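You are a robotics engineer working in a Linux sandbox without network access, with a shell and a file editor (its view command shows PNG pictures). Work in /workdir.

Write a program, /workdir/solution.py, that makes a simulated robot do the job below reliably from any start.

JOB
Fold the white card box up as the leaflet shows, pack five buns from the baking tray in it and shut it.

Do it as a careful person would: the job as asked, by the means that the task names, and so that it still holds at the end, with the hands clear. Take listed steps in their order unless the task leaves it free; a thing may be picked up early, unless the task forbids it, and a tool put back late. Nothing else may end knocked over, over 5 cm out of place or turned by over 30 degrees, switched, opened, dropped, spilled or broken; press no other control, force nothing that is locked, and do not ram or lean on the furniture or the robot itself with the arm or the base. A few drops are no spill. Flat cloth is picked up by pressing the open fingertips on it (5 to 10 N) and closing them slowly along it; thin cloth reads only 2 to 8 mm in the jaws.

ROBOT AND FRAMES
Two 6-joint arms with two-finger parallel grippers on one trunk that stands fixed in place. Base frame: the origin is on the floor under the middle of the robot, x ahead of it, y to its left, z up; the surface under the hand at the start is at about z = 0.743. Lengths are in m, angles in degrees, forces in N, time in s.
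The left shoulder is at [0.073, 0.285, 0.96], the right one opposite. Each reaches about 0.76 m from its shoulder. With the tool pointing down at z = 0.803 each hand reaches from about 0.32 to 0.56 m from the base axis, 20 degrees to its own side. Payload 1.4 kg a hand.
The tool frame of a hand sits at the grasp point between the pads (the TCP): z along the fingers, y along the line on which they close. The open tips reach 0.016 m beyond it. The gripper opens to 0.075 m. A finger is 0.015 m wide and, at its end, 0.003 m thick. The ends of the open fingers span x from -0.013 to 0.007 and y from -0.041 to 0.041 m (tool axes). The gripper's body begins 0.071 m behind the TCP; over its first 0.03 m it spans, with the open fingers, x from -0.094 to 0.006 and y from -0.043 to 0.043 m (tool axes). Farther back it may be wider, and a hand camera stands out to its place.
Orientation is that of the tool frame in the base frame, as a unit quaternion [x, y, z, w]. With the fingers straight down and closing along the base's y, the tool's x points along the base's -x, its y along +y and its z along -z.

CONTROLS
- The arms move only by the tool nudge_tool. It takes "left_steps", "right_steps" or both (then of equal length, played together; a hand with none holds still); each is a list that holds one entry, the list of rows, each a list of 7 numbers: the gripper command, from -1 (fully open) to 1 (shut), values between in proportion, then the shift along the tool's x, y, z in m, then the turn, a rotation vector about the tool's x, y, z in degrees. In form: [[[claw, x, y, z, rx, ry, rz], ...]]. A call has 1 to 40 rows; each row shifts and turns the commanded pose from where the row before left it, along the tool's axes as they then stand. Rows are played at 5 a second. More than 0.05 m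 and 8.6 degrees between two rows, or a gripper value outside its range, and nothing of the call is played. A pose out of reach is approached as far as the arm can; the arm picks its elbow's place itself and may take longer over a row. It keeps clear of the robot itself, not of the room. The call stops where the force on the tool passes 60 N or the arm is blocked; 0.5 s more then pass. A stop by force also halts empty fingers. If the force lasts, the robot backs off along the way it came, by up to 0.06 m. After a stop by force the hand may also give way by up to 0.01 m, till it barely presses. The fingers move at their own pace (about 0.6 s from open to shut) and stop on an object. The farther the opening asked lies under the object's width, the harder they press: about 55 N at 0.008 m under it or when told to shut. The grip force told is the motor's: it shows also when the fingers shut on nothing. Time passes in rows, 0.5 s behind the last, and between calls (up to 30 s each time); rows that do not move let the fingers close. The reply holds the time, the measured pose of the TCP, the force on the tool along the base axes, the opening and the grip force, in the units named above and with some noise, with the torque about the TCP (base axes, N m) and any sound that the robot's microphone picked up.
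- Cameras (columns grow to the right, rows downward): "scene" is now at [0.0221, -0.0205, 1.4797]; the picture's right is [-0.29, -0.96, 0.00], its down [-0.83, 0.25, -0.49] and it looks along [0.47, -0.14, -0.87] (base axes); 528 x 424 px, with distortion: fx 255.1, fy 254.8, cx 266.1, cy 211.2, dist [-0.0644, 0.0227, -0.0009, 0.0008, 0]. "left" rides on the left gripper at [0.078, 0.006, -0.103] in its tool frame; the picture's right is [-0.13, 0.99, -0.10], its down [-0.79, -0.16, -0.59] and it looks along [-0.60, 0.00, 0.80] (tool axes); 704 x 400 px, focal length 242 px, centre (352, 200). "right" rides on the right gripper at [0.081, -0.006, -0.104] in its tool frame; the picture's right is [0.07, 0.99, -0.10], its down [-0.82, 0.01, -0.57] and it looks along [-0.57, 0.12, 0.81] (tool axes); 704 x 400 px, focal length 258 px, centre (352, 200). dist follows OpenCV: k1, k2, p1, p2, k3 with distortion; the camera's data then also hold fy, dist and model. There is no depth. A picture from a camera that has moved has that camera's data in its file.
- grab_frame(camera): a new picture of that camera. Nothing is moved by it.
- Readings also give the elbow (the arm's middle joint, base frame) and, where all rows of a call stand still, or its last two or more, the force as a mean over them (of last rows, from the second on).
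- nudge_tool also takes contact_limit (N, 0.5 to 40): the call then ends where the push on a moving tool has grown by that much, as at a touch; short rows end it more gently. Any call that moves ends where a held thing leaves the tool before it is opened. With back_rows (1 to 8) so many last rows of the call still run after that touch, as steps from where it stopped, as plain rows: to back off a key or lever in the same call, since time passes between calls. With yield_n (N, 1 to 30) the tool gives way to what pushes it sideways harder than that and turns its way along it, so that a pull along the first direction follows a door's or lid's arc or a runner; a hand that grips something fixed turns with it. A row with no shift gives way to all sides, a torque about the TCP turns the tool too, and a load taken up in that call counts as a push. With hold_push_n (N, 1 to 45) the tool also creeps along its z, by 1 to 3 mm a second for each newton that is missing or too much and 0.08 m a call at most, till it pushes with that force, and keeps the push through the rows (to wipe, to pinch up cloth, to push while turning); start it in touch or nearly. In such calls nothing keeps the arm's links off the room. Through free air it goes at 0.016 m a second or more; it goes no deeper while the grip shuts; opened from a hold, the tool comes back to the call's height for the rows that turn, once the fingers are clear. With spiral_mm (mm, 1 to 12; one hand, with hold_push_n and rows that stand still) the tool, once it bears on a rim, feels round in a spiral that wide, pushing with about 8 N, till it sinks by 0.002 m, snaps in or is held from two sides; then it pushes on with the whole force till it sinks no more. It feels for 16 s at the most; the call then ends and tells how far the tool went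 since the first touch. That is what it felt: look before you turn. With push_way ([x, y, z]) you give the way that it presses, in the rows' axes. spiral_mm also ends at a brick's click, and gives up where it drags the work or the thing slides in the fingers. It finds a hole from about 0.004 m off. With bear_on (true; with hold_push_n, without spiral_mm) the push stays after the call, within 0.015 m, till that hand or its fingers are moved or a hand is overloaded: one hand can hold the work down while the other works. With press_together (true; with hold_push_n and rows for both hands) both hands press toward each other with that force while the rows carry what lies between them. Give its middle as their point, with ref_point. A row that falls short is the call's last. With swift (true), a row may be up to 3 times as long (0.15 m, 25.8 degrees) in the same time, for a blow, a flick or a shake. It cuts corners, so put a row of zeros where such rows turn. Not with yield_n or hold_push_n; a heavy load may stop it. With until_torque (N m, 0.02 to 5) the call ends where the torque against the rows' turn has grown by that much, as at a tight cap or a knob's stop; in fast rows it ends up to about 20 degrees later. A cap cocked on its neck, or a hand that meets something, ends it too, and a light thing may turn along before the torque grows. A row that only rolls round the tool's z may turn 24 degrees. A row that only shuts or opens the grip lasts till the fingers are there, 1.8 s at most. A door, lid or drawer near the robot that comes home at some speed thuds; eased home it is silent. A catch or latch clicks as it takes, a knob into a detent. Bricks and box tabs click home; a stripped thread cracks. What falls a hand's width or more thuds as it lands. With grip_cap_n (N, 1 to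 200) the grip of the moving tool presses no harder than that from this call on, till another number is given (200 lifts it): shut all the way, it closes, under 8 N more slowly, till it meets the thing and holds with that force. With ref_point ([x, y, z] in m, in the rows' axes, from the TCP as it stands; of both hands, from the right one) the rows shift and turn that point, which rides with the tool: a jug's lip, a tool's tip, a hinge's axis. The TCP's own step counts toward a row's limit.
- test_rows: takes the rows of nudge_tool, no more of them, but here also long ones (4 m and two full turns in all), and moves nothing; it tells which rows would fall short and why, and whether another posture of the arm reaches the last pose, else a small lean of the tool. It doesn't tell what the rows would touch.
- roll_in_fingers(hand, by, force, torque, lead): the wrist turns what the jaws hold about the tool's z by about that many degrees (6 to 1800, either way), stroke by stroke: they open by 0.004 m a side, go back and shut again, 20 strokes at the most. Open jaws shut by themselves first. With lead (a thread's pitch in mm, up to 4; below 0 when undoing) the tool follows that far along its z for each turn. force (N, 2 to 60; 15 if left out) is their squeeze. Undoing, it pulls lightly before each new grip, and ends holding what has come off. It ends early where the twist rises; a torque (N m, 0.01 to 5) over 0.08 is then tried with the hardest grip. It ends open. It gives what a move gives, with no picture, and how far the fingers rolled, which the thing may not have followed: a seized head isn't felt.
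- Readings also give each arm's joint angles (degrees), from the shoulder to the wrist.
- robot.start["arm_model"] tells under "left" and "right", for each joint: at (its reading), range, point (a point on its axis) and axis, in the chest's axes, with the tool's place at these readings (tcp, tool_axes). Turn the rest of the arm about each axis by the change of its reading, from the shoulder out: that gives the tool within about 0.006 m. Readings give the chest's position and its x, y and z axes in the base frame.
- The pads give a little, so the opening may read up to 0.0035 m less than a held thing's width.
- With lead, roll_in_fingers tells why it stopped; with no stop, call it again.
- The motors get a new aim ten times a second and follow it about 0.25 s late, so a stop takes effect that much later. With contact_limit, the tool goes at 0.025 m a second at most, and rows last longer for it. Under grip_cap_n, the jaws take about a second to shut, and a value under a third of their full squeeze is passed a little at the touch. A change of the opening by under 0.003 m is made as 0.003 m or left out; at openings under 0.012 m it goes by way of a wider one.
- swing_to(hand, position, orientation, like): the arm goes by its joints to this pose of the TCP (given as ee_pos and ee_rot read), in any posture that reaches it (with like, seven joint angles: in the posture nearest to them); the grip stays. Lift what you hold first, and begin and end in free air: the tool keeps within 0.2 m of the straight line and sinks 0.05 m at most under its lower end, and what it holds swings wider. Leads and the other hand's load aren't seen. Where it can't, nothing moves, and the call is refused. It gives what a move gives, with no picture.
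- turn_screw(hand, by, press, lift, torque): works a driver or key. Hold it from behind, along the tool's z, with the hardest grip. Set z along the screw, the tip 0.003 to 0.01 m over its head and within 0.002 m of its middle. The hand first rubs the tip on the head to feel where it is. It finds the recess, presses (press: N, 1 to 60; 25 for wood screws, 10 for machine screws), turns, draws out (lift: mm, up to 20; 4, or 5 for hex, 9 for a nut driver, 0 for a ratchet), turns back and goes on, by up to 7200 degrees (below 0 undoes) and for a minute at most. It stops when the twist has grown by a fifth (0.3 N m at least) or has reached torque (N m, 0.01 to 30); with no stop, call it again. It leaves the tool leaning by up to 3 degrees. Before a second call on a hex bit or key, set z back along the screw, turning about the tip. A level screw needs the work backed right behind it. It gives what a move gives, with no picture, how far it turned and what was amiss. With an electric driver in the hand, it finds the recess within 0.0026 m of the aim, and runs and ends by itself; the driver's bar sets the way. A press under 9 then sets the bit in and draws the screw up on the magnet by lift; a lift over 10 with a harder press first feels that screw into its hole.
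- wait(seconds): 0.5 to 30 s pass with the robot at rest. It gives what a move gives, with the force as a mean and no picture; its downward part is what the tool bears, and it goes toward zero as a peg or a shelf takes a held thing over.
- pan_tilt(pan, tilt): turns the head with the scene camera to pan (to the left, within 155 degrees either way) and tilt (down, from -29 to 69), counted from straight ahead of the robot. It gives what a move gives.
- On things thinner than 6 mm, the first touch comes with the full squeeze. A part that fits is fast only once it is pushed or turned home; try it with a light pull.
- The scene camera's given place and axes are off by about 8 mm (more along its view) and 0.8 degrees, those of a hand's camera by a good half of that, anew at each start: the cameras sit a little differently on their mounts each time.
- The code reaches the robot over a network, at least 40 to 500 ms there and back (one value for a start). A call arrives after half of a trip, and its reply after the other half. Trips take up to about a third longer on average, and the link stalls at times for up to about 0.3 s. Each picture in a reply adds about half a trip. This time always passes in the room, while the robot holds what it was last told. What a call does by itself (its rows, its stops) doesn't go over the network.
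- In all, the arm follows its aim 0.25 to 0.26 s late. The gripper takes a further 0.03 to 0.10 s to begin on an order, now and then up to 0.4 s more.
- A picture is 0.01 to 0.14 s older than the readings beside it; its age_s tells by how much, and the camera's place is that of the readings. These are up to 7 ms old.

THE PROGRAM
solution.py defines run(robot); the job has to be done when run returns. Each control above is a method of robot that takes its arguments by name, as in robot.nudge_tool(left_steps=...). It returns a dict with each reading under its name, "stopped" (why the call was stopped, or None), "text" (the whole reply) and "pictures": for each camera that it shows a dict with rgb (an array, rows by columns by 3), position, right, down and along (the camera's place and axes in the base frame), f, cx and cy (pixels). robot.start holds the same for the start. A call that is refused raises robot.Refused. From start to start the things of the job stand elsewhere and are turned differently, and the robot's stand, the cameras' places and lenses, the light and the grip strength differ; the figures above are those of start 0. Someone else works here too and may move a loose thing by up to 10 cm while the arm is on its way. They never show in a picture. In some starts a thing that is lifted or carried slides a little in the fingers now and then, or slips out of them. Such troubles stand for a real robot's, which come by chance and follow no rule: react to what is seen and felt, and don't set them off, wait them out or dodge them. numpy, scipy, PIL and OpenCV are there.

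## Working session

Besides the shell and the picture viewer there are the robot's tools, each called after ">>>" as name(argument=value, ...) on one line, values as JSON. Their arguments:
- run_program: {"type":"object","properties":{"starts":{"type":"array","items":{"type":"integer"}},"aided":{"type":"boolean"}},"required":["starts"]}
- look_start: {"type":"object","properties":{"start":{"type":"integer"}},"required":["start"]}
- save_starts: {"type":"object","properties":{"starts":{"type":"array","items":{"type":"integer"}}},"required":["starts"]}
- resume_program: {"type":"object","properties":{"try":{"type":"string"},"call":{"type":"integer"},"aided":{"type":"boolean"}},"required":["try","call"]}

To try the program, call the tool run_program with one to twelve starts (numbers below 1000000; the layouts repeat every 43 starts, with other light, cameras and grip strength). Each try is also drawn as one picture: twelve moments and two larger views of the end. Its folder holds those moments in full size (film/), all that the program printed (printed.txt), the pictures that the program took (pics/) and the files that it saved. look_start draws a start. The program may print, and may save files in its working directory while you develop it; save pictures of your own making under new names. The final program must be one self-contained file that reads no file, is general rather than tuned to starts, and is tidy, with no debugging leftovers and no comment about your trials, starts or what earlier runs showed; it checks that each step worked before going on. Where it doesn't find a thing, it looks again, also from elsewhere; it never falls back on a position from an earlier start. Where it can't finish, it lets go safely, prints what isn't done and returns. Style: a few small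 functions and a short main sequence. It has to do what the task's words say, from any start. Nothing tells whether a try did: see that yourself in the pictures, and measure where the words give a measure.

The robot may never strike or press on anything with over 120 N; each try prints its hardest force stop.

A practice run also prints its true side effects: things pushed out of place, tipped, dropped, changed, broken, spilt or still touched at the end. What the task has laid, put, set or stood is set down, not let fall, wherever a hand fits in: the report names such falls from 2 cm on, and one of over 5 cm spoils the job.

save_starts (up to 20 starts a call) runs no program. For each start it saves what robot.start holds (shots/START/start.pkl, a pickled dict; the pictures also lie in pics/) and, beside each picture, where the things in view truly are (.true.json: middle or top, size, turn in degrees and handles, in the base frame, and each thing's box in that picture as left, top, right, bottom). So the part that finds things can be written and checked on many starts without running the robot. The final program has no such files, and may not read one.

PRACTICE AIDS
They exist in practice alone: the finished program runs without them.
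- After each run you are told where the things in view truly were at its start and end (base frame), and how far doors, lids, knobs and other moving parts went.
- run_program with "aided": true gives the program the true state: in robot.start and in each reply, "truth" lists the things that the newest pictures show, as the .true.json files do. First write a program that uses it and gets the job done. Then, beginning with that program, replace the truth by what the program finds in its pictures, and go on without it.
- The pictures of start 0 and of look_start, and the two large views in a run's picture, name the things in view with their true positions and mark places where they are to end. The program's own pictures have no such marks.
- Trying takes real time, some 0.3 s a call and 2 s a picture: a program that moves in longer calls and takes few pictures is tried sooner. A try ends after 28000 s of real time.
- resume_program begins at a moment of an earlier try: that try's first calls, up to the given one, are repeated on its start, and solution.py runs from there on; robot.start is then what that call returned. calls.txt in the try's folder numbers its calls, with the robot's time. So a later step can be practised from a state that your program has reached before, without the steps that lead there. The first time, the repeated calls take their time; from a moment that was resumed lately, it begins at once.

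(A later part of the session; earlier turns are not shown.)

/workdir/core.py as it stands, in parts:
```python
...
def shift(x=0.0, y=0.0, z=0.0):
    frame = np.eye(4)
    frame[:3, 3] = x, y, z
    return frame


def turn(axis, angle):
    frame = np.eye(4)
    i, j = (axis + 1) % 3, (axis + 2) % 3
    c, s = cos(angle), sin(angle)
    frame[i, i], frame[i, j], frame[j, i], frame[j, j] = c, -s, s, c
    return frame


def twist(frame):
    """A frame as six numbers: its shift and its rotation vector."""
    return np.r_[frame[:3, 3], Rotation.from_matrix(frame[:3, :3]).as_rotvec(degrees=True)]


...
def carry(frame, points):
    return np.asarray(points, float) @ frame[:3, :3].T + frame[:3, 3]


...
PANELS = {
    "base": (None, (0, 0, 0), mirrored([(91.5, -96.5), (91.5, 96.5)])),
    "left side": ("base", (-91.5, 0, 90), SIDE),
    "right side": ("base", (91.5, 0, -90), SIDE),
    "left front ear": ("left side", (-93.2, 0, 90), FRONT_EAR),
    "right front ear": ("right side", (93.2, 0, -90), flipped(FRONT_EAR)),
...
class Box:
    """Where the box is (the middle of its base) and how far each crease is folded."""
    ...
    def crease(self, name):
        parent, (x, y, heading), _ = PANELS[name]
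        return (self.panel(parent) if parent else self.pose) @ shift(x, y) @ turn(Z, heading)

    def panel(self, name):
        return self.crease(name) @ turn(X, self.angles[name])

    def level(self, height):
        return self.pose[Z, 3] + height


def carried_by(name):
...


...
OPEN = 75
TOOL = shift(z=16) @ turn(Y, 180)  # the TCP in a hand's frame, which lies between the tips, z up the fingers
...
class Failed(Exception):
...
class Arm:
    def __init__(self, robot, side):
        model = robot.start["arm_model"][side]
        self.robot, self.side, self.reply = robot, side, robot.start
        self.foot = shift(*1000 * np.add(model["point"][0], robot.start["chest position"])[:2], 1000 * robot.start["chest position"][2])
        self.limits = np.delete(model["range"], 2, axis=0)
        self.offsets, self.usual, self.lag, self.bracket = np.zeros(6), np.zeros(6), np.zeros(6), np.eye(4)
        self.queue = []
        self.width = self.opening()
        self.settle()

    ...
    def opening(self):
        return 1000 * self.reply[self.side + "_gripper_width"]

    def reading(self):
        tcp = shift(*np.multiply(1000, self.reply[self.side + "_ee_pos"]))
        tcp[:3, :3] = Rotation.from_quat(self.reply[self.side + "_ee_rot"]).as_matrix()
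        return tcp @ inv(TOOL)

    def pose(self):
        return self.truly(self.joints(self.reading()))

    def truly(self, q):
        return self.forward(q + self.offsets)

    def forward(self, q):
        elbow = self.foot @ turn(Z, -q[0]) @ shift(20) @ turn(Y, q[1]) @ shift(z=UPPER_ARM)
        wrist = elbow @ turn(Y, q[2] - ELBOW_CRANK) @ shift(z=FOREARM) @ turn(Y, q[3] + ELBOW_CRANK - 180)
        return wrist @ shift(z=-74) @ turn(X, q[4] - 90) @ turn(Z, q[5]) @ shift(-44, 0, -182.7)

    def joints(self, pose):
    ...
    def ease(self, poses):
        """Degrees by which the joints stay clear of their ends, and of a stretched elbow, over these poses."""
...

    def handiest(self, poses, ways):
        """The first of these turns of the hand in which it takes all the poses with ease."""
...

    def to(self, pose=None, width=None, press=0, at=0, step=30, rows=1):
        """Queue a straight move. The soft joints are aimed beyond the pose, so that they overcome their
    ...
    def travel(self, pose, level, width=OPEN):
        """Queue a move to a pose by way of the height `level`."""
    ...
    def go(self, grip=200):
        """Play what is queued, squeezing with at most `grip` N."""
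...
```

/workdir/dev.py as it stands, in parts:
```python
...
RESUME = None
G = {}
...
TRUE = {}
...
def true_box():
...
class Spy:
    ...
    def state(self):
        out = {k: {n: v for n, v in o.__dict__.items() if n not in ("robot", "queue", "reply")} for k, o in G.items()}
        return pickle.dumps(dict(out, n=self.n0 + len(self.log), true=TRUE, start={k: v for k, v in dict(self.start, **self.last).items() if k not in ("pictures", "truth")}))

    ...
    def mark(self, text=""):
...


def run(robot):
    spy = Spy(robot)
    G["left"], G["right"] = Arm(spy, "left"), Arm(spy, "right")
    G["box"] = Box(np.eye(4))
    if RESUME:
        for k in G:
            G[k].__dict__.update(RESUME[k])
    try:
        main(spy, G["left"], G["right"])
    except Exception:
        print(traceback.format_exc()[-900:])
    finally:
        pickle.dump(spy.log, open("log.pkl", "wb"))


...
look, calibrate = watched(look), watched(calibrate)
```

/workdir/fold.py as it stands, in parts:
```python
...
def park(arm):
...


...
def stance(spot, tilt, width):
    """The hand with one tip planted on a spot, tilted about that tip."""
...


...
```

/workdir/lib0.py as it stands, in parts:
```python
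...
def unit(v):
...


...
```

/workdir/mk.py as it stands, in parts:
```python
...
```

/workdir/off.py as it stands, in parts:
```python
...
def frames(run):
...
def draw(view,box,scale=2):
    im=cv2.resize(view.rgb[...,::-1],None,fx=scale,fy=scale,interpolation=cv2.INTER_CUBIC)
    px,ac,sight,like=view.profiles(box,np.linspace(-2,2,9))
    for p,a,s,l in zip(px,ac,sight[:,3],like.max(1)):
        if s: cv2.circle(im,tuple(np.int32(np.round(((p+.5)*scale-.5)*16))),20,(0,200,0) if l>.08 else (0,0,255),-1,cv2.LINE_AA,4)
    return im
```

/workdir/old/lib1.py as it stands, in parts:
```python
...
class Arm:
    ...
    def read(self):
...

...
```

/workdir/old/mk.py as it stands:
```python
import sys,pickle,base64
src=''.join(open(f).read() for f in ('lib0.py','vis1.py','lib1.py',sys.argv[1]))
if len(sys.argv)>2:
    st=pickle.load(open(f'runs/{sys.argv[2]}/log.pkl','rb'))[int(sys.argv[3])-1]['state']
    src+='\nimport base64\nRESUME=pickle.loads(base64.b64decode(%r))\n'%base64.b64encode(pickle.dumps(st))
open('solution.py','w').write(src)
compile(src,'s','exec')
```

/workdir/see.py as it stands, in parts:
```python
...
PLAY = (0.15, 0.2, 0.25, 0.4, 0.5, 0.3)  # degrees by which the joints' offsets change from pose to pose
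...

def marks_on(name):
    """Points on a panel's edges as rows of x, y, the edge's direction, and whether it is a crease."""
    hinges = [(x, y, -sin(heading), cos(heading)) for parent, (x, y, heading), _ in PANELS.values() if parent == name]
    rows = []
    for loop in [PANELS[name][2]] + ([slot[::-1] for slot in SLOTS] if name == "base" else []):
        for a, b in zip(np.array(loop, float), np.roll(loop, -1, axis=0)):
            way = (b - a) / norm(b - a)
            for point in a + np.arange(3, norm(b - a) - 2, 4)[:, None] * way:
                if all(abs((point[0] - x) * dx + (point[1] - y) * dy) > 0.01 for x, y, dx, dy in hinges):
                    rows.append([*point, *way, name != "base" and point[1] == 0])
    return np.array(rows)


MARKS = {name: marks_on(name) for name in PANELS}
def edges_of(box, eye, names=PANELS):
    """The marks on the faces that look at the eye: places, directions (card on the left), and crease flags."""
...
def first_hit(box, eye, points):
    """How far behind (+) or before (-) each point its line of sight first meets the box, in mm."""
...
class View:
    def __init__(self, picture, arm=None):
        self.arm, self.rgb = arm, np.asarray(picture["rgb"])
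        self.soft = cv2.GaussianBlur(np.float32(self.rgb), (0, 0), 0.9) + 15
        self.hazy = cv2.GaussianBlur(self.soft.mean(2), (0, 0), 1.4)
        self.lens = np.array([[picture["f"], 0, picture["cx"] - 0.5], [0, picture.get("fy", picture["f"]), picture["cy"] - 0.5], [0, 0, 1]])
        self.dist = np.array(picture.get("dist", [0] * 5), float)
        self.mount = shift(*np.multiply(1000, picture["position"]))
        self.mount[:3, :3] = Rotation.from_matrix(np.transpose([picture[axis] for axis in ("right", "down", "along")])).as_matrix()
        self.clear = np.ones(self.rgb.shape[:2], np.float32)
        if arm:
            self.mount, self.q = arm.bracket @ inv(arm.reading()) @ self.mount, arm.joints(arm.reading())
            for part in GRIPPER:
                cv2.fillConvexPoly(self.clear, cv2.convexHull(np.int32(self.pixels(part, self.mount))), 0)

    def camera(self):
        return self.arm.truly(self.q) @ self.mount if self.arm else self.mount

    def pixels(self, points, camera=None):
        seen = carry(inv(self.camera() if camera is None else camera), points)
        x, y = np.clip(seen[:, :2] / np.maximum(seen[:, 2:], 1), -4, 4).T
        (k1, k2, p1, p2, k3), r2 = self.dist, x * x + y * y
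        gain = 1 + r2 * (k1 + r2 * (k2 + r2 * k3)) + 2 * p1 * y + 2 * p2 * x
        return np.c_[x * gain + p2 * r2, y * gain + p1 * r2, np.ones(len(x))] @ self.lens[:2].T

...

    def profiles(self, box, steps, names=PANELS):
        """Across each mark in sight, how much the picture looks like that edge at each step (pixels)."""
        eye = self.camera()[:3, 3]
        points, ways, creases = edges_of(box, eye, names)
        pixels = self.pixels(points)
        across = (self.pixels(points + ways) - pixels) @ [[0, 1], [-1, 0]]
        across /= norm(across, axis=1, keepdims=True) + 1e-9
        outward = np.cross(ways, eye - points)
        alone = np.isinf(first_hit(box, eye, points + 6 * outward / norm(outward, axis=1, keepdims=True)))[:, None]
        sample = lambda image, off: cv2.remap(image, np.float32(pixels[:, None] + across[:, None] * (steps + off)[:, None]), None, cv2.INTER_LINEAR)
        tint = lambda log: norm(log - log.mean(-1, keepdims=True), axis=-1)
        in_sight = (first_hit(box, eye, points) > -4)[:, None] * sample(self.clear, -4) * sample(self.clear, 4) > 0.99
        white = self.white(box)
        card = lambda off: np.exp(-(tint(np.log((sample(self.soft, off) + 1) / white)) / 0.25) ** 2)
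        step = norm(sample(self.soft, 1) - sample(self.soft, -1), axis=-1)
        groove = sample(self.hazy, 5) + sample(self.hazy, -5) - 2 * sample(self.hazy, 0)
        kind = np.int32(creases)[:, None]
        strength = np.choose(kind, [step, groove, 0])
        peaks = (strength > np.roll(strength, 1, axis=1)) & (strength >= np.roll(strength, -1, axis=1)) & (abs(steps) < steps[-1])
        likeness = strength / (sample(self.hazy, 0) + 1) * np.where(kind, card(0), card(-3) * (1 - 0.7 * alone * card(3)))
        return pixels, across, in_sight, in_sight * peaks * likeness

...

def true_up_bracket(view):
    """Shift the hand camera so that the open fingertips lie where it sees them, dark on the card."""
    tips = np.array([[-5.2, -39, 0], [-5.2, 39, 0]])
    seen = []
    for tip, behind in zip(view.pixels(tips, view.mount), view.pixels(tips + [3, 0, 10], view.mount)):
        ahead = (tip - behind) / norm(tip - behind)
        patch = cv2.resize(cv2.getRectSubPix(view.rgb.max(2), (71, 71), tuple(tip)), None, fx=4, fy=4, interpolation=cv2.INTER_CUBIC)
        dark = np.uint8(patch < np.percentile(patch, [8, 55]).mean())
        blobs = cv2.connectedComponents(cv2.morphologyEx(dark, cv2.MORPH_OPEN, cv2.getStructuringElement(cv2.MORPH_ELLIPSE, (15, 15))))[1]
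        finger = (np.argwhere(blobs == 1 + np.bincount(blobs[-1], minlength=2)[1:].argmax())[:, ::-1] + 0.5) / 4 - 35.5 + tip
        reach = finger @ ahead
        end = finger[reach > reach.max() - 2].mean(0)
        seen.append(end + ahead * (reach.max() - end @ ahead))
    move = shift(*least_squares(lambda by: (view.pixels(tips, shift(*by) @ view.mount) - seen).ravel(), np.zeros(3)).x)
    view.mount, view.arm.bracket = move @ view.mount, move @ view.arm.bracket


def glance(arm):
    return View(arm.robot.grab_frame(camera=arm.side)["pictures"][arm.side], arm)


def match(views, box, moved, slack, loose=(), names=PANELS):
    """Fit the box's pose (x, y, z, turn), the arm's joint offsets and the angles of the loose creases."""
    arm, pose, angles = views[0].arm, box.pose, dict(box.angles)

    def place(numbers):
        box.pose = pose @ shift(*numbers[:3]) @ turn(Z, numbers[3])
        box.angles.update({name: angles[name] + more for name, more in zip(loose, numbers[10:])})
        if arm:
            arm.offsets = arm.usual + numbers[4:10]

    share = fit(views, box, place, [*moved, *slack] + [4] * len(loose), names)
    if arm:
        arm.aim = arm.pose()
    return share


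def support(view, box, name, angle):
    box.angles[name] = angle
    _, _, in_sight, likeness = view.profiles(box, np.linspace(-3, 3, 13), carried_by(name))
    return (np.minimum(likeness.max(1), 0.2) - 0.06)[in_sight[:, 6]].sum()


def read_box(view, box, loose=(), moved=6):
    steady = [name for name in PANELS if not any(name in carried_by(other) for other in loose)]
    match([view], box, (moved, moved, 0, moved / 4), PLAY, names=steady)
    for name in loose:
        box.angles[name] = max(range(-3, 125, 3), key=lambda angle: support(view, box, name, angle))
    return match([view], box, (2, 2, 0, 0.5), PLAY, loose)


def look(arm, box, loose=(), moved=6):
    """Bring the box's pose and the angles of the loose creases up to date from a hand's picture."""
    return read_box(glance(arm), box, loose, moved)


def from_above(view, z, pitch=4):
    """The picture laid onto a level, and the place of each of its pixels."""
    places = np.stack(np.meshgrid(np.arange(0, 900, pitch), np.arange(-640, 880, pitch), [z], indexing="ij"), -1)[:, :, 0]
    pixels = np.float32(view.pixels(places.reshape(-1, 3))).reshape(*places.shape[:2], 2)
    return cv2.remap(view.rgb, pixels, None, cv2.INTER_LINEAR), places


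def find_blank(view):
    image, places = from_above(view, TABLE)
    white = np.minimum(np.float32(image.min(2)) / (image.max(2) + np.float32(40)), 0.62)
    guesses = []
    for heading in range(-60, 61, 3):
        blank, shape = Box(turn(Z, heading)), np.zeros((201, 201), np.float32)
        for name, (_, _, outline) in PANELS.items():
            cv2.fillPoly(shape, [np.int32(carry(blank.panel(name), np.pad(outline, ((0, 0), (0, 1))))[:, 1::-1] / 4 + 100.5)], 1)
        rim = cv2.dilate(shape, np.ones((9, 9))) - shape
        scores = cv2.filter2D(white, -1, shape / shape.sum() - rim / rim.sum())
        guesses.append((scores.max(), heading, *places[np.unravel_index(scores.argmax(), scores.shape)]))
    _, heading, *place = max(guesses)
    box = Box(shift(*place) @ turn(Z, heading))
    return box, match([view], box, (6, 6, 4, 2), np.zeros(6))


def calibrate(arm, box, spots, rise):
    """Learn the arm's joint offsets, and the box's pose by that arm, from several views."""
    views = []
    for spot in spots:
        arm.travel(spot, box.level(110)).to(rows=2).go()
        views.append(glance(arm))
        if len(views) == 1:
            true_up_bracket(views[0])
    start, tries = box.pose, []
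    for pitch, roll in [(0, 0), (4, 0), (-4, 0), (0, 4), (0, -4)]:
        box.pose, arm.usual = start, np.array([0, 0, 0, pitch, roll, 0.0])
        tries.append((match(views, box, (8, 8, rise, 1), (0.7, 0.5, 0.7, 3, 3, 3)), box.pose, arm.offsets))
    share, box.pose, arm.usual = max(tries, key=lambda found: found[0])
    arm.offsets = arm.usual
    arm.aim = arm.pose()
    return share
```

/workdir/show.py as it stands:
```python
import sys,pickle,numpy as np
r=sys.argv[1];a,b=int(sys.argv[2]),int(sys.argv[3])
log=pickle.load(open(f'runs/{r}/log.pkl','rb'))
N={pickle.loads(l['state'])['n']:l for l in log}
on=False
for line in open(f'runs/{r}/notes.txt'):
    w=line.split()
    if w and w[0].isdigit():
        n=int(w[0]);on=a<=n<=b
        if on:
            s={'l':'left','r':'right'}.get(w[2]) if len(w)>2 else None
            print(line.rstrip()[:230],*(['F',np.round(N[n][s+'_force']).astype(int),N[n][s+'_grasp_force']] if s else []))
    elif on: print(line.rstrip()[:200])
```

>>> run_program(starts=[7,8], aided=true)

```text
start 7: the program ran to its end; ended at 99 s after 43 calls; force stops 0; side effects: the hand isn't clear of bun box; picture: runs/022_start7/film.png
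truly, at the start (base frame, m): white card box middle [0.414, 0.245, 0.733], turned -1.0 degrees; bun middle [0.472, -0.262, 0.748], turned 77.0 degrees; white card box inside top [0.414, 0.246, 0.734], turned -1.0 degrees; bun middle [0.467, -0.172, 0.748], turned -101.0 degrees; bun middle [0.406, -0.224, 0.748], turned 42.0 degrees; bun middle [0.528, -0.089, 0.748], turned -33.0 degrees; bun middle [0.431, -0.041, 0.748], turned 81.0 degrees; white card box front wall middle [0.412, 0.123, 0.733], turned to -0.0 degrees (shut 90.0, open 0.0); white card box left front ear middle [0.296, 0.124, 0.733], turned to -0.0 degrees (shut 90.0, open 0.0); white card box wall top middle [0.412, 0.096, 0.733], turned to -0.0 degrees (shut 90.0, open 0.0); baking tray middle [0.461, -0.153, 0.736], turned -12.0 degrees; white card box inner wall middle [0.412, 0.068, 0.733], turned to 0.0 degrees (shut 90.0, open 0.0); white card box left side middle [0.297, 0.246, 0.733], turned to 0.0 degrees (shut 90.0, open 0.0); white card box right front ear middle [0.528, 0.121, 0.733], turned to -0.0 degrees (shut 90.0, open 0.0); white card box right side middle [0.53, 0.243, 0.733], turned to 0.0 degrees (shut 90.0, open 0.0); white card box back wall middle [0.415, 0.366, 0.733], turned to -0.0 degrees (shut 90.0, open 0.0)
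truly, at the end (base frame, m): white card box middle [0.408, 0.246, 0.733], turned -1.0 degrees; bun middle [0.472, -0.262, 0.748], turned 77.0 degrees; white card box inside top [0.408, 0.247, 0.734], turned -1.0 degrees; bun middle [0.467, -0.172, 0.748], turned -101.0 degrees; bun middle [0.406, -0.224, 0.748], turned 42.0 degrees; bun middle [0.528, -0.089, 0.748], turned -33.0 degrees; bun middle [0.431, -0.041, 0.748], turned 81.0 degrees; white card box left side middle [0.308, 0.247, 0.756], turned to 72.0 degrees (shut 90.0, open 0.0); white card box left back ear middle [0.311, 0.368, 0.756], turned to 0.0 degrees (shut 90.0, open 0.0); white card box back wall middle [0.41, 0.367, 0.733], turned to -0.0 degrees (shut 90.0, open 0.0); white card box left front ear middle [0.306, 0.125, 0.756], turned to 0.0 degrees (shut 90.0, open 0.0); white card box front wall middle [0.406, 0.124, 0.733], turned to 0.0 degrees (shut 90.0, open 0.0); white card box wall top middle [0.405, 0.097, 0.733], turned to -0.0 degrees (shut 90.0, open 0.0); white card box left lid wing middle [0.305, 0.488, 0.733], turned to 0.0 degrees (shut 90.0, open 0.0); white card box right side middle [0.524, 0.244, 0.733], turned to 0.0 degrees (shut 90.0, open 0.0); white card box lid middle [0.412, 0.483, 0.733], turned to -0.0 degrees (shut 90.0, open 0.0)
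truly, parts that move: white card box front wall turns from 90 (shut) to 0 (open) degrees: -0 at the start, -0 to -0 on the way, 0 at the end; white card box left front ear turns from 90 (shut) to 0 (open) degrees: -0 at the start, -0 to -0 on the way, 0 at the end; white card box wall top turns from 90 (shut) to 0 (open) degrees: -0 at the start, -0 to -0 on the way, -0 at the end; white card box inner wall turns from 90 (shut) to 0 (open) degrees: 0 at the start, 0 to 0 on the way, -0 at the end; white card box left side turns from 90 (shut) to 0 (open) degrees: 0 at the start, 0 to 127 on the way, 72 at the end; white card box right front ear turns from 90 (shut) to 0 (open) degrees: -0 at the start, -0 to -0 on the way, -0 at the end; white card box right side turns from 90 (shut) to 0 (open) degrees: 0 at the start, 0 to 0 on the way, 0 at the end; white card box back wall turns from 90 (shut) to 0 (open) degrees: -0 at the start, -0 to -0 on the way, -0 at the end
solution.py:371: RuntimeWarning: invalid value encountered in divide
  fit.info = (state * doubt, (rows.T * weights @ rows) / np.outer(doubt, doubt), counts, np.median(abs(errors - rows @ change)))
Traceback (most recent call last):
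  File "solution.py", line 668, in run
    main(spy, G["left"], G["right"])
    ~~~~^^^^^^^^^^^^^^^^^^^^^^^^^^^^
  File "solution.py", line 699, in main
    crease(L, box, "left side", 30, 142, 74)
    ~~~~~~^^^^^^^^^^^^^^^^^^^^^^^^^^^^^^^^^^
  File "solution.py", line 537, in crease
    raise Failed(f"the {name} would not fold")
<run_path>.Failed: the left side would not fold

start 8: the program ran to its end; ended at 101 s after 42 calls; force stops 0; side effects: the hand isn't clear of bun box; picture: runs/022_start8/film.png
truly, at the start (base frame, m): white card box middle [0.441, 0.195, 0.743], turned 11.0 degrees; bun middle [0.519, -0.124, 0.759], turned -74.0 degrees; white card box inside top [0.44, 0.196, 0.744], turned 11.0 degrees; bun middle [0.367, -0.158, 0.759], turned 98.0 degrees; bun middle [0.461, -0.17, 0.759], turned 111.0 degrees; bun middle [0.408, -0.231, 0.759], turned -46.0 degrees; bun middle [0.565, -0.178, 0.759], turned 106.0 degrees; white card box left front ear middle [0.35, 0.052, 0.743], turned to -0.0 degrees (shut 90.0, open 0.0); white card box left side middle [0.327, 0.173, 0.743], turned to 0.0 degrees (shut 90.0, open 0.0); white card box front wall middle [0.463, 0.075, 0.743], turned to -0.0 degrees (shut 90.0, open 0.0); white card box wall top middle [0.469, 0.048, 0.743], turned to -0.0 degrees (shut 90.0, open 0.0); white card box inner wall middle [0.474, 0.021, 0.743], turned to 0.0 degrees (shut 90.0, open 0.0); white card box left back ear middle [0.304, 0.291, 0.743], turned to 0.0 degrees (shut 90.0, open 0.0); white card box back wall middle [0.418, 0.314, 0.743], turned to -0.0 degrees (shut 90.0, open 0.0); baking tray middle [0.467, -0.178, 0.746], turned 107.0 degrees; white card box right front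 ear middle [0.578, 0.096, 0.743], turned to -0.0 degrees (shut 90.0, open 0.0)
truly, at the end (base frame, m): white card box middle [0.44, 0.172, 0.743], turned 12.0 degrees; bun middle [0.519, -0.124, 0.759], turned -74.0 degrees; white card box inside top [0.44, 0.174, 0.744], turned 12.0 degrees; bun middle [0.367, -0.158, 0.759], turned 98.0 degrees; bun middle [0.461, -0.17, 0.759], turned 111.0 degrees; bun middle [0.408, -0.231, 0.759], turned -46.0 degrees; bun middle [0.565, -0.178, 0.759], turned 106.0 degrees; white card box left side middle [0.326, 0.149, 0.743], turned to 0.0 degrees (shut 90.0, open 0.0); white card box left back ear middle [0.302, 0.267, 0.743], turned to 0.0 degrees (shut 90.0, open 0.0); white card box back wall middle [0.416, 0.291, 0.743], turned to -0.0 degrees (shut 90.0, open 0.0); white card box left front ear middle [0.351, 0.029, 0.743], turned to 0.0 degrees (shut 90.0, open 0.0); white card box front wall middle [0.464, 0.053, 0.743], turned to 0.0 degrees (shut 90.0, open 0.0); white card box left lid wing middle [0.288, 0.386, 0.743], turned to 0.0 degrees (shut 90.0, open 0.0); white card box wall top middle [0.47, 0.026, 0.743], turned to 0.0 degrees (shut 90.0, open 0.0); white card box right side middle [0.554, 0.195, 0.743], turned to 0.0 degrees (shut 90.0, open 0.0); white card box lid middle [0.393, 0.404, 0.743], turned to 0.0 degrees (shut 90.0, open 0.0)
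truly, parts that move: white card box left front ear turns from 90 (shut) to 0 (open) degrees: -0 at the start, -0 to -0 on the way, 0 at the end; white card box left side turns from 90 (shut) to 0 (open) degrees: 0 at the start, 0 to 0.3 on the way, 0 at the end; white card box front wall turns from 90 (shut) to 0 (open) degrees: -0 at the start, -0 to -0 on the way, 0 at the end; white card box wall top turns from 90 (shut) to 0 (open) degrees: -0 at the start, -0 to -0 on the way, 0 at the end; white card box inner wall turns from 90 (shut) to 0 (open) degrees: 0 at the start, 0 to 0 on the way, 0 at the end; white card box left back ear turns from 90 (shut) to 0 (open) degrees: 0 at the start, 0 to 0 on the way, 0 at the end; white card box back wall turns from 90 (shut) to 0 (open) degrees: -0 at the start, -0 to -0 on the way, -0 at the end; white card box right front ear turns from 90 (shut) to 0 (open) degrees: -0 at the start, -0 to -0 on the way, -0 at the end
solution.py:371: RuntimeWarning: invalid value encountered in divide
  fit.info = (state * doubt, (rows.T * weights @ rows) / np.outer(doubt, doubt), counts, np.median(abs(errors - rows @ change)))
Traceback (most recent call last):
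  File "solution.py", line 668, in run
    main(spy, G["left"], G["right"])
    ~~~~^^^^^^^^^^^^^^^^^^^^^^^^^^^^
  File "solution.py", line 699, in main
    crease(L, box, "left side", 30, 142, 74)
    ~~~~~~^^^^^^^^^^^^^^^^^^^^^^^^^^^^^^^^^^
  File "solution.py", line 537, in crease
    raise Failed(f"the {name} would not fold")
<run_path>.Failed: the left side would not fold
```

```bash
cd /workdir && sed -i '/fit.info/d' see.py; python3 show.py 022_start7 3 31; python3 show.py 022_start8 3 19
```

```text
3 pan_ | box 414 245 733 -1
blank 0.598 [ 0.6 24.5 11.6  0.   0.   0.6]
5 14s l [-1 72 89] err [-1  2 -1  0  0  0] w 75.0/75 | box 414 245 733 -1 F [0 0 1] 0.0
7 20s l [-70 120 129] err [ 0  0 -1  0  0  0] w 75.0/75 | box 414 245 733 -1 F [-1 -1  0] 0.0
9 24s l [ 41  20 119] err [ 1  0 -1  0  0  0] w 75.0/75 | box 414 245 733 -1 F [ 1  0 -1] 0.1
    calibrate 0.63 pose err [ 0.3 -0.5 -9.   1.2] off [-0.8 -0.5  2.6 -3.2 -2.1  0.7]
11 33s l [-117   31    1] err [-10   1   1   0   2   0] w 71.8/40 | box 413 245 733 -1 F [-4  2 29] 13.4
12 35s l [-96  32  17] err [ 4  2 -2  0 -1  0] w 55.7/40 | box 413 245 733 -1 Ls14 F [-2  2 22] 0.0
13 37s l [-108   30   21] err [2 0 0 0 0 0] w 74.5/75 | box 413 245 733 -1 Ls14 F [-1  0  0] 0.0
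    look 0.83 pose err [-8.7 -0.3 -9.   1.2] off [-0.   0.4  0.3 -0.1  0.1  0.1]
15 41s l [-110   31    1] err [-5  1  0  0  1  0] w 69.7/40 | box 413 245 733 -1 Ls15 F [-2  0 24] 5.9
16 42s l [-94  31  16] err [ 3  1 -2  0 -1  0] w 59.1/40 | box 413 245 733 -1 Ls62 F [ 2 -1 19] 7.9
17 45s l [-108   29   21] err [ 0 -1  1  0  0  0] w 75.0/75 | box 413 245 733 -1 Ls27 F [ 0  0 -1] 0.0
    look 0.86 pose err [-8.8 -0.  -9.   1. ] Ls 11/27 off [ 0.   0.2  0.3  0.1  0.2 -0.1]
19 48s l [-108   31    2] err [-3  1  0  0  1  0] w 64.4/40 | box 412 245 733 -1 Ls27 F [-3  0 25] 8.0
20 50s l [-94  31  15] err [ 4  1 -3  0 -1  0] w 52.9/40 | box 412 245 733 -1 Ls71 F [-3  0 21] 7.4
21 53s l [-107   29   21] err [ 1 -1  0  0  0  0] w 75.0/75 | box 412 245 733 -1 Ls32 F [-1  1 -1] 0.1
    look 0.81 pose err [-7.8  0.3 -9.   1.1] Ls 3/32 off [ 0.   0.2  0.3  0.1  0.1 -0.1]
23 56s l [-117   30    0] err [-11   0   0   0   2   0] w 65.1/40 | box 411 245 733 -1 Ls32 F [ 0  1 29] 4.4
24 58s l [-96  31  15] err [ 3  1 -4  0  0  0] w 49.9/40 | box 411 245 733 -1 Ls72 F [-3  0 20] 6.2
25 61s l [-109   30   20] err [ 0  0 -1  0  0  0] w 75.0/75 | box 411 245 733 -1 Ls34 F [ 0  0 -1] 0.1
    look 0.83 pose err [-7.4  0.1 -9.   1.2] Ls 1/34 off [ 0.   0.2  0.3  0.   0.1 -0.1]
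27 64s l [-118   29    0] err [-12  -1   0   0   2  -1] w 70.8/40 | box 410 245 733 -1 Ls34 F [-2  1 26] 5.7
28 66s l [-95  31  15] err [ 4  1 -4  0 -1  0] w 52.0/40 | box 410 245 733 -1 Ls72 F [-2  0 20] 6.1
29 68s l [-110   30   21] err [ 0  0  0 -1  0  0] w 75.0/75 | box 410 245 733 -1 Ls35 F [ 0  0 -1] 0.1
    look 0.79 pose err [-7.6  0.5 -9.   1. ] Ls -1/35 off [ 0.   0.3  0.3 -0.   0.  -0.1]
31 73s l [-115   30    1] err [-9  0  1  0  2  0] w 65.3/40 | box 408 245 733 -1 Ls35 F [ 0  1 25] 8.8
3 pan_ | box 441 195 743 11
blank 0.506 [-16.4   1.7  10.    0.    0.   -0.5]
5 14s l [-1 70 90] err [-1  0  0  0  0  0] w 75.0/75 | box 441 195 743 11 F [0 0 0] 0.0
7 20s l [-70 121 131] err [0 1 1 0 0 0] w 75.0/75 | box 441 195 743 11 F [-2  0 -1] 0.0
9 24s l [ 39  19 120] err [-1 -1  0  0  0  0] w 75.0/75 | box 441 195 743 11 F [ 1  0 -1] 0.0
    calibrate 0.78 pose err [ 11.8  -9.3 -15.5  -0.9] off [-0.1 -0.9  4.2 -9.2 -2.7  0.1]
11 34s l [-119   36    3] err [-12   6   3   1   3   1] w 73.1/40 | box 440 194 743 11 F [-6  3 35] 6.7
12 36s l [-92  32  18] err [ 7  2 -1  0 -1  1] w 48.5/40 | box 439 194 743 11 F [-1  1 23] 0.0
13 39s l [-112   30   20] err [-3  0  0  0  0  0] w 75.0/75 | box 442 191 743 11 F [ 0  0 -1] 0.0
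    look 0.84 pose err [  5.7  -5.3 -15.5  -0.9] Ls 4/0 off [ 0.   0.1  0.2 -0.3  0.4 -0.2]
15 43s l [-118   36    2] err [-12   6   2   1   3   1] w 66.8/40 | box 439 190 743 11 F [-5  1 32] 8.6
16 45s l [-93  33  16] err [ 6  3 -3  1 -1  0] w 44.1/40 | box 437 190 743 11 F [ 0  0 22] 0.1
17 48s l [-112   29   21] err [-3 -1  0  0  0  0] w 75.0/75 | box 441 188 743 11 F [-1  1 -1] 0.0
    look 0.86 pose err [  6.4  -5.1 -15.5  -0.9] Ls 3/0 off [ 0.   0.1  0.2 -0.3  0.5 -0.2]
19 52s l [-118   35    1] err [-11   5   2   1   3   1] w 66.6/40 | box 439 187 743 11 F [-2  4 33] 11.5
```

```bash
cd /workdir && cat >> off.py <<'E'
def restore(st,arm):
    box=Box(np.eye(4));box.__dict__.update(st['box']);box.angles=dict(box.angles)
    if arm: arm.__dict__.update(arm.state)
    return box
def tile(ims,cols=2):
    h,w=max(i.shape[0] for i in ims),max(i.shape[1] for i in ims)
    ims=[np.pad(i,((0,h-i.shape[0]),(0,w-i.shape[1]),(0,0))) for i in ims];ims+=[ims[0]*0]*(-len(ims)%cols)
    cv2.imwrite('v/a.png',np.vstack([np.hstack(ims[i:i+cols]) for i in range(0,len(ims),cols)]))
E
cat > ov.py <<'E'
exec(open('off.py').read())
ims=[]
for a in sys.argv[1:]:
    if '_' in a: F={f[0]['n']:f for f in frames(a)};continue
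    st,cam,arm,p=F[int(a)];box=restore(st,arm)
    v=View(p,arm)
    if not arm and box.pose[2,3]==0: box=find_blank(v)[0]
    ims.append(draw(v,box,1) if arm else draw(v,box,2)[250:650,150:854])
tile(ims)
E
python3 ov.py 022_start7 4 6 8 10 22 26
```

```text
(no output)
```

View /workdir/v/a.png

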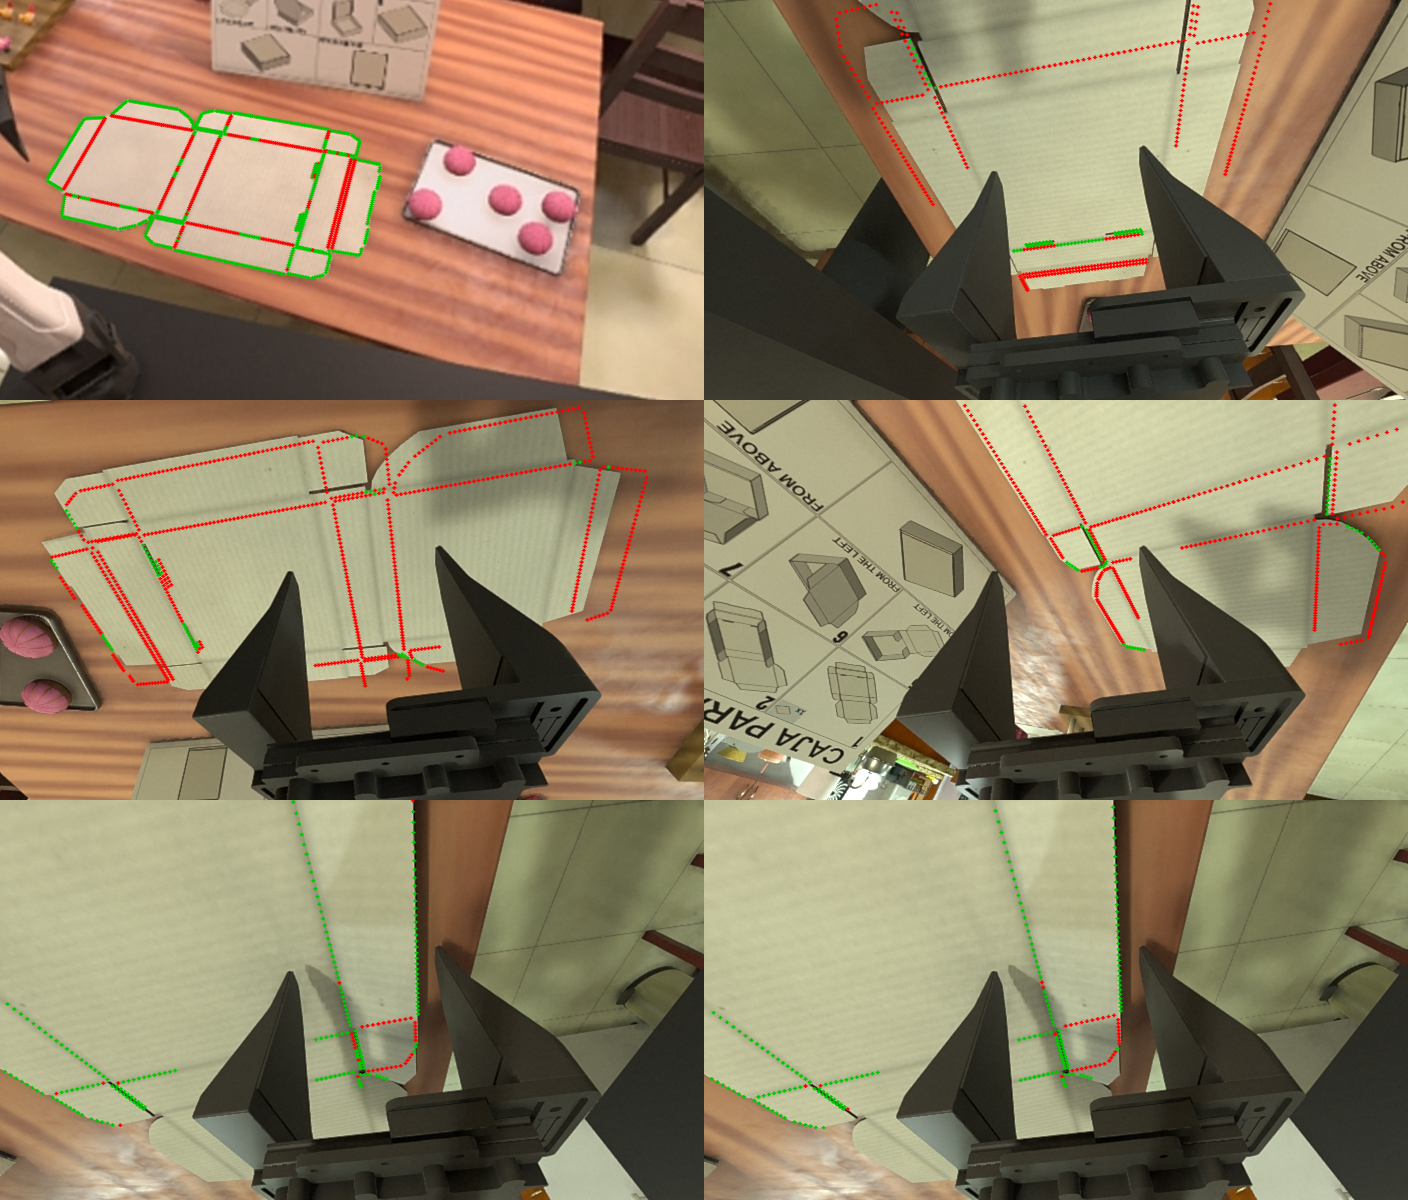

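```bash
cd /workdir && python3 - <<'E'
s=open('see.py').read()
a=s.index('    def camera(self)');b=s.index('    def pixels')
s=s[:a]+'''    def camera(self):
        return self.arm.forward(self.q + self.arm.usual + self.play) @ self.mount if self.arm else self.mount

'''+s[b:]
s=s.replace("self.arm, self.rgb = arm, np.asarray(picture[\"rgb\"])","self.arm, self.rgb, self.play = arm, np.asarray(picture[\"rgb\"]), np.zeros(6)")
a=s.index('    def profiles');b=s.index('def true_up_bracket')
s=s[:a]+'''    def marks(self, box, names=PANELS, camera=None):
        """Each mark's pixel, outward direction, kind (0 edge on card, 1 crease, 2 none, 3 outline), and whether it is in sight."""
        camera = self.camera() if camera is None else camera
        eye = camera[:3, 3]
        points, ways, kinds = edges_of(box, eye, names)
        pixels = self.pixels(points, camera)
        across = unit((self.pixels(points + ways, camera) - pixels) @ [[0, 1], [-1, 0]])
        kinds[(kinds == 0) & np.isinf(first_hit(box, eye, points + 6 * unit(np.cross(ways, eye - points))))] = 3
        return pixels, across, np.int32(kinds), (first_hit(box, eye, points) > -4) & (kinds != 2) & (pick(self.clear, pixels[None])[0] > 0.99)

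    def cardness(self, box):
        """How near each pixel comes to the colour that the box has in this picture."""
        spots = np.concatenate([carry(box.panel(name), np.pad(0.6 * marks[:, :2] + 0.4 * marks[:, :2].mean(0), ((0, 0), (0, 1)))) for name, marks in MARKS.items()])
        spots = self.pixels(spots)[None]
        colours = np.r_[pick(self.soft, spots)[pick(self.clear, spots) > 0.99], [[200, 200, 200]]]
        shade = np.log(self.soft / np.float32(np.median(colours[colours.min(1) >= np.median(colours.min(1))], axis=0)))
        dimming = shade.mean(2)
        return np.exp(-16 * ((shade - dimming[..., None]) ** 2).sum(2)) * np.clip(5 * (dimming + 1.1), 0, 1)

    def profiles(self, box, steps, names=PANELS):
        """Across each mark in sight, how much the picture looks like that edge at each step (pixels)."""
        pixels, across, kinds, in_sight = self.marks(box, names)
        sample = lambda image, off: pick(image, pixels[:, None] + across[:, None] * (steps + off)[:, None])
        grooved, outermost = kinds[:, None] == 1, kinds[:, None] == 3
        strength = np.where(grooved, sample(self.hazy, 5) + sample(self.hazy, -5) - 2 * sample(self.hazy, 0), norm(sample(self.soft, 1) - sample(self.soft, -1), axis=-1))
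        peaks = (strength > np.roll(strength, 1, axis=1)) & (strength >= np.roll(strength, -1, axis=1)) & (abs(steps) < steps[-1])
        peaks &= in_sight[:, None] & (sample(self.clear, -4) * sample(self.clear, 4) > 0.99)
        likely = np.where(grooved, sample(self.card, 0), sample(self.card, -3) * (1 - 0.7 * outermost * sample(self.card, 3)))
        return pixels, across, in_sight, peaks * likely * strength / (sample(self.hazy, 0) + 1)


def slopes_of(view, box, place, state, names):
    """How each mark's pixel moves with each number of the state."""
    eye, moves = view.camera()[:3, 3], []
    for nudge in np.eye(len(state) + 1)[:, :-1]:
        place(state + 0.01 * nudge)
        moves.append(view.pixels(edges_of(box, eye, names)[0]))
    return 100 * (np.array(moves[:-1]) - moves[-1])


def fit_roughly(view, box, place, state, names):
    """Search widely for the state that has card inside the box's outline and none outside."""
    dice, spread = np.random.default_rng(0), 2.0
    for blur in (14, 10, 7, 5, 4, 3):
        place(state)
        pixels, across, kinds, in_sight = view.marks(box, names)
        used = np.flatnonzero(in_sight & (kinds == 3))[::2]
        if len(used) < 10:
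            break
        tries = spread * dice.normal(size=(3000, len(state))) * dice.random((3000, 1)) ** 0.5
        spots = pixels[used] + np.tensordot(tries, slopes_of(view, box, place, state, names)[:, used], 1)
        card, reach = cv2.GaussianBlur(view.card, (0, 0), blur / 1.5), blur * across[used]
        scores = ((pick(card, spots - reach) - pick(card, spots + reach)) * pick(view.clear, spots + reach)).sum(1) - 0.3 * ((state + tries) ** 2).sum(1)
        state, spread = state + tries[scores.argmax()], 0.65 * spread
    return state


def fit(views, box, place, state, names):
    """Refine the state till the box's edges lie on those in the views. Returns the share of them that were found."""
    for slack in (0.5, 0.3, 0.15, 0.05, 0, 0):
        rows, errors, count, steps = [], [], 0, np.linspace(-1, 1, 61) * (4 + 30 * slack)
        for view in views:
            place(state)
            _, across, in_sight, likeness = view.profiles(box, steps, names)
            slopes = (slopes_of(view, box, place, state, names) * across).sum(2).T
            likeness = likeness * np.exp(-(steps / (2 * slack * norm(slopes, axis=1, keepdims=True) + 3)) ** 4)
            found = likeness.max(1) > 0.07 + 0.15 * slack
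            rows.append(slopes[found])
            errors.append(steps[likeness.argmax(1)][found])
            count += in_sight.sum()
        rows, errors, change = np.concatenate(rows), np.concatenate(errors), 0 * state
        for scale in np.geomspace(1 + 15 * slack, 0.7 + 3 * slack, 8):
            weights = 0.25 / (scale ** 2 + (errors - rows @ change) ** 2)
            change = np.linalg.solve(rows.T * weights @ rows + np.eye(len(state)), rows.T * weights @ errors - state)
        state = state + change
    place(state)
    return (abs(errors - rows @ change) < 1.5).sum() / max(count, 60)


'''+s[b:]
s=s.replace('''def marks_on(name):''','''def unit(vectors):
    return vectors / (norm(vectors, axis=-1, keepdims=True) + 1e-9)


def pick(image, pixels):
    return cv2.remap(image, np.float32(pixels), None, cv2.INTER_LINEAR)


def marks_on(name):''')
a=s.index('def glance');b=s.index('def from_above')
s=s[:a]+'''def glance(arm):
    arm.view = View(arm.robot.grab_frame(camera=arm.side)["pictures"][arm.side], arm)
    return arm.view


def match(views, box, moved, rise=0, slack=(0,) * 6, loose=(), names=PANELS):
    """Fit the box's pose, the angles of the loose creases and the arm's joint offsets to the views.
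    `moved`, `rise` and `slack` tell how far off the box's place, its height and the offsets may be."""
    arm, pose, angles = views[0].arm, box.pose, dict(box.angles)
    usual, plays = arm.usual if arm else 0, np.concatenate([view.play / PLAY for view in views])
    doubt = np.r_[moved, moved, rise, min(moved / 3, 3), slack, PLAY * len(views), [4] * len(loose)]

    def place(state):
        numbers = state * doubt
        box.pose = pose @ shift(*numbers[:3]) @ turn(Z, numbers[3])
        box.angles.update({name: angles[name] + more for name, more in zip(loose, numbers[10 + len(plays):])})
        if arm:
            arm.usual = usual + numbers[4:10]
            for view, play in zip(views, numbers[10:10 + len(plays)].reshape(-1, 6)):
                view.play = play

    state = np.r_[np.zeros(10), plays, np.zeros(len(loose))]
    for view in views:
        view.card = view.cardness(box)
    if moved > 3 and len(views) == 1:
        state = fit_roughly(views[0], box, place, state, names)
    return fit(views, box, place, state, names)


def support(view, box, name, angle):
    box.angles[name] = angle
    _, _, in_sight, likeness = view.profiles(box, np.linspace(-3, 3, 13), carried_by(name))
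    return (np.minimum(likeness.max(1), 0.2) - 0.06)[in_sight].sum()


def read_box(view, box, loose=(), moved=6):
    steady = [name for name in PANELS if not any(name in carried_by(other) for other in loose)]
    match([view], box, moved, names=steady)
    for name in loose:
        box.angles[name] = max(range(-3, 125, 3), key=lambda angle: support(view, box, name, angle))
    return match([view], box, 2, loose=loose)


def viewpoints(arm, box, loose):
    """Poses near the hand's own from which it sees the box, and how the loose creases stand; the best first."""
    def worth(pose):
        camera = pose @ arm.view.mount
        pixels, across, kinds, in_sight = arm.view.marks(box, camera=camera)
        ways = edges_of(box, camera[:3, 3])[1][in_sight & (kinds == 3), :2]
        worth = math.log(1 + np.linalg.eigvalsh(ways.T @ ways)[0]) - norm((pose - arm.aim)[:3, 3]) / 250
        for name in loose:
            box.angles[name] += 8
            moves = ((arm.view.pixels(edges_of(box, camera[:3, 3])[0], camera) - pixels) * across).sum(1)
            box.angles[name] -= 8
            worth += math.log(1 + (np.minimum(moves ** 2, 36) * np.where(kinds == 3, 1, 0.3))[in_sight].sum())
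        return worth

    raised = shift(z=max(0, box.level(95) - arm.aim[Z, 3])) @ arm.aim
    poses = [shift(x, y) @ raised for x in (-120, -60, 0, 60) for y in (-140, -70, 0, 70, 140)]
    return sorted((pose for pose in poses if arm.ease([pose]) > 3 and 240 < pose[X, 3] < max(500, raised[X, 3] + 1)), key=worth, reverse=True)


def look(arm, box, loose=()):
    """Bring the box's pose and the angles of the loose creases up to date, from as many places as it takes."""
    pose, angles = box.pose, box.angles
    for spot, moved in zip(viewpoints(arm, box, loose), (8, 20, 45)):
        arm.travel(spot, spot[Z, 3]).to().go()
        box.pose, box.angles = pose, dict(angles)
        share = read_box(glance(arm), box, loose, moved)
        if share > 0.5:
            arm.correct(arm.view.play / 2)
            return share
    raise Failed("the box is not to be seen")


'''+s[b:]
s=s.replace("match([view], box, (6, 6, 4, 2), np.zeros(6))","match([view], box, 3, 3)")
s=s[:s.index('def calibrate')]+'''def calibrate(arm, box, spots, rise):
    """Learn the arm's joint offsets, and the box's pose by that arm, from several views."""
    views, height = [], box.level(0)
    for spot in spots:
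        arm.travel(box.pose @ spot, box.level(110)).to().go()
        views.append(glance(arm))
        if len(views) == 1:
            true_up_bracket(arm.view)
        match(views[-1:], box, 15 / len(views), rise / len(views), SLACK / len(views))
        share = match(views, box, 10, rise, SLACK)
        arm.correct(0)
    return share
'''
s=s.replace("SLOTS =","SLACK = np.array([0.5, 0.4, 0.6, 3, 3, 3])  # and how large they may be\nSLOTS =")
open('see.py','w').write(s)
s=open('core.py').read()
s=s.replace('''        return self.truly(self.joints(self.reading()))

    def truly(self, q):
        return self.forward(q + self.offsets)
''','''        return self.forward(self.joints(self.reading()) + self.offsets)

    def correct(self, play):
        self.offsets = self.usual + play
        self.aim = self.pose()
''')
open('core.py','w').write(s)
s=open('dev.py').read()
s=s.replace('not in ("robot", "queue", "reply")}','not in ("robot", "queue", "reply", "view")}')
s=s.replace('''            G[k].__dict__.update(RESUME[k])
''','''            G[k].__dict__.update(RESUME[k])
        for k in ("left", "right"):
            glance(G[k])
''')
open('dev.py','w').write(s)
s=open('off.py').read()
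s=s.replace("    px,ac,sight,like=","    view.card=view.cardness(box)\n    px,ac,sight,like=").replace("sight[:,3]","sight")
open('off.py','w').write(s)
E
cat > t7.py <<'E'
exec(open('off.py').read())
for r in ('022_start7','022_start8'):
    F=list(frames(r));t=time.time()
    box,sh=find_blank(View(F[0][3]));arm=F[1][2];views=[]
    TRUE.update(F[0][0]['true']);T=true_box()
    for st,cam,a,p in F[1:4]:
        arm.reply=a.reply;views.append(View(p,arm))
        if len(views)==1: true_up_bracket(views[0])
        s1=match(views[-1:],box,15/len(views),6/len(views),SLACK/len(views));s2=match(views,box,10,6,SLACK)
        print(round(s1,2),round(s2,2),twist(inv(T.pose)@box.pose),arm.usual,round(time.time()-t,1))
E
python3 t7.py
```

```text
0.77 0.78 [ 8.5 -6.1  1.2  0.   0.   0. ] [-0.2 -0.3 -0.4 -0.8 -2.5  0.3] 1.3
0.95 0.89 [ 9.2 -4.3  1.3  0.   0.   2.1] [-0.2 -0.3 -0.2 -0.9 -2.3  2.3] 2.2
0.93 0.9 [ 4.4 -3.9  0.9  0.   0.   0.7] [-0.2 -0.3 -0.1 -0.5 -1.8  0.8] 3.5
0.88 0.87 [ 21.2 -11.5  -0.    0.    0.   -1.3] [ 0.  -0.4 -0.4 -5.  -2.1  0.1] 1.3
0.98 0.94 [ 21.6 -11.8   0.1   0.    0.   -1.4] [ 0.  -0.3 -0.4 -5.4 -2.4 -0.2] 2.2
0.92 0.93 [ 23.6 -12.5   0.1   0.    0.   -0.6] [ 0.  -0.3 -0.3 -5.6 -2.4  0.6] 3.5
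```

```bash
cd /workdir && python3 - <<'E'
s=open('core.py').read()
s=s.replace("self.offsets, self.usual, self.lag, self.bracket = np.zeros(6), np.zeros(6), np.zeros(6), np.eye(4)","self.offsets = self.usual = self.lag = np.zeros(6)\n        self.bracket = self.drift = np.eye(4)")
s=s.replace("return tcp @ inv(TOOL)","return self.drift @ tcp @ inv(TOOL)")
s=s.replace('''    def forward(self, q):''','''    def rebase(self, move):
        self.foot, self.drift, self.sent, self.aim = move @ self.foot, move @ self.drift, move @ self.sent, move @ self.aim

    def forward(self, q):''')
open('core.py','w').write(s)
s=open('see.py').read()
s=s.replace("arm.bracket @ inv(arm.reading()) @ self.mount","arm.bracket @ inv(arm.reading()) @ arm.drift @ self.mount")
s=s[:s.index('def calibrate')]+'''def calibrate(arm, box, spots):
    """Learn the arm's joint offsets, and the box's pose by that arm, from several views."""
    views = []
    for spot in spots:
        arm.travel(box.pose @ spot, box.level(110)).to().go()
        views.append(glance(arm))
        if len(views) == 1:
            true_up_bracket(arm.view)
        match(views[-1:], box, 18 / len(views), 6 / len(views), SLACK / len(views))
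        share = match(views, box, 15, 6, SLACK)
        arm.correct(0)
    return share


def survey(robot, left):
    robot.pan_tilt(pan=12, tilt=58)
    box, share = find_blank(View(robot.grab_frame(camera="scene")["pictures"]["scene"]))
    G["box"] = box
    calibrate(left, box, [shift(0, 70, 110) @ turn(Z, -90), shift(40, 20, 120) @ turn(Y, -20) @ turn(Z, 70), shift(-70, 120, 130) @ turn(Y, 15)])
    move = shift(*(left.reading() - left.pose())[:3, 3])
    left.rebase(move)
    box.pose = move @ box.pose
    return box


def bring_in(arm, box, spots):
    known = box.pose
    calibrate(arm, box, spots)
    arm.rebase(known @ inv(box.pose))
    box.pose = known
'''
open('see.py','w').write(s)
E
cat > e14.py <<'E'


def bite(L, box, name, along, press=24, grip=10, low=-3, at=0.375, lean=0, keep=0, inside=19.5):
    spot = box.crease(name) @ shift(along, -inside, 1.5)
    way = L.handiest([stance(spot, 0, OPEN)], [turn(Z, r) @ turn(Y, lean) for r in (0, 180)]) @ shift(-np.sign(lean) * 5)
    def move(tilt, width, claw, at, rows=1):
        L.to(stance(spot, tilt, width) @ way, claw, press, -way[Y, Y] * width * at, rows=rows)
    L.travel(stance(spot, low, OPEN) @ shift(z=8) @ way, box.level(20)).to(stance(spot, low, OPEN) @ way, step=4)
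    move(low, OPEN, OPEN, at)
    move(low, 69, 50, at, 2)
    L.go(grip)
    w0, f = L.opening(), L.reply["left_grasp_force"]
    for k, tilt in enumerate((0, 3, 6, 9)):
        move(tilt, 69, 50, 0.5)
    L.go(grip)
    print(dict(press=press, grip=grip, low=low, at=at, lean=lean), f"w {w0:.1f} f {f} {L.opening():.1f} peak {TRUE[name]['now']:.0f}")
    move(0, 75, 75, 0.5, 2)
    L.to().to(shift(z=15) @ L.aim).to().go()
    read_box(glance(L), box)


def main(robot, L, R):
    park(L), park(R)
    box = survey(robot, L)
    look(L, box)
    robot.mark()
    for kw in [{}, dict(grip=6), dict(grip=15), dict(at=0), dict(at=0, low=-2.5, grip=15, press=28), dict(lean=-20), dict(lean=20), dict(low=-5), dict(press=14, grip=7), dict(press=14, grip=12), dict(grip=25)]:
        try:
            bite(L, box, "left side", 30, **kw)
        except Failed as e:
            print(kw, e)
E
python3 mk.py fold.py e14.py
```

```text
(no output)
```

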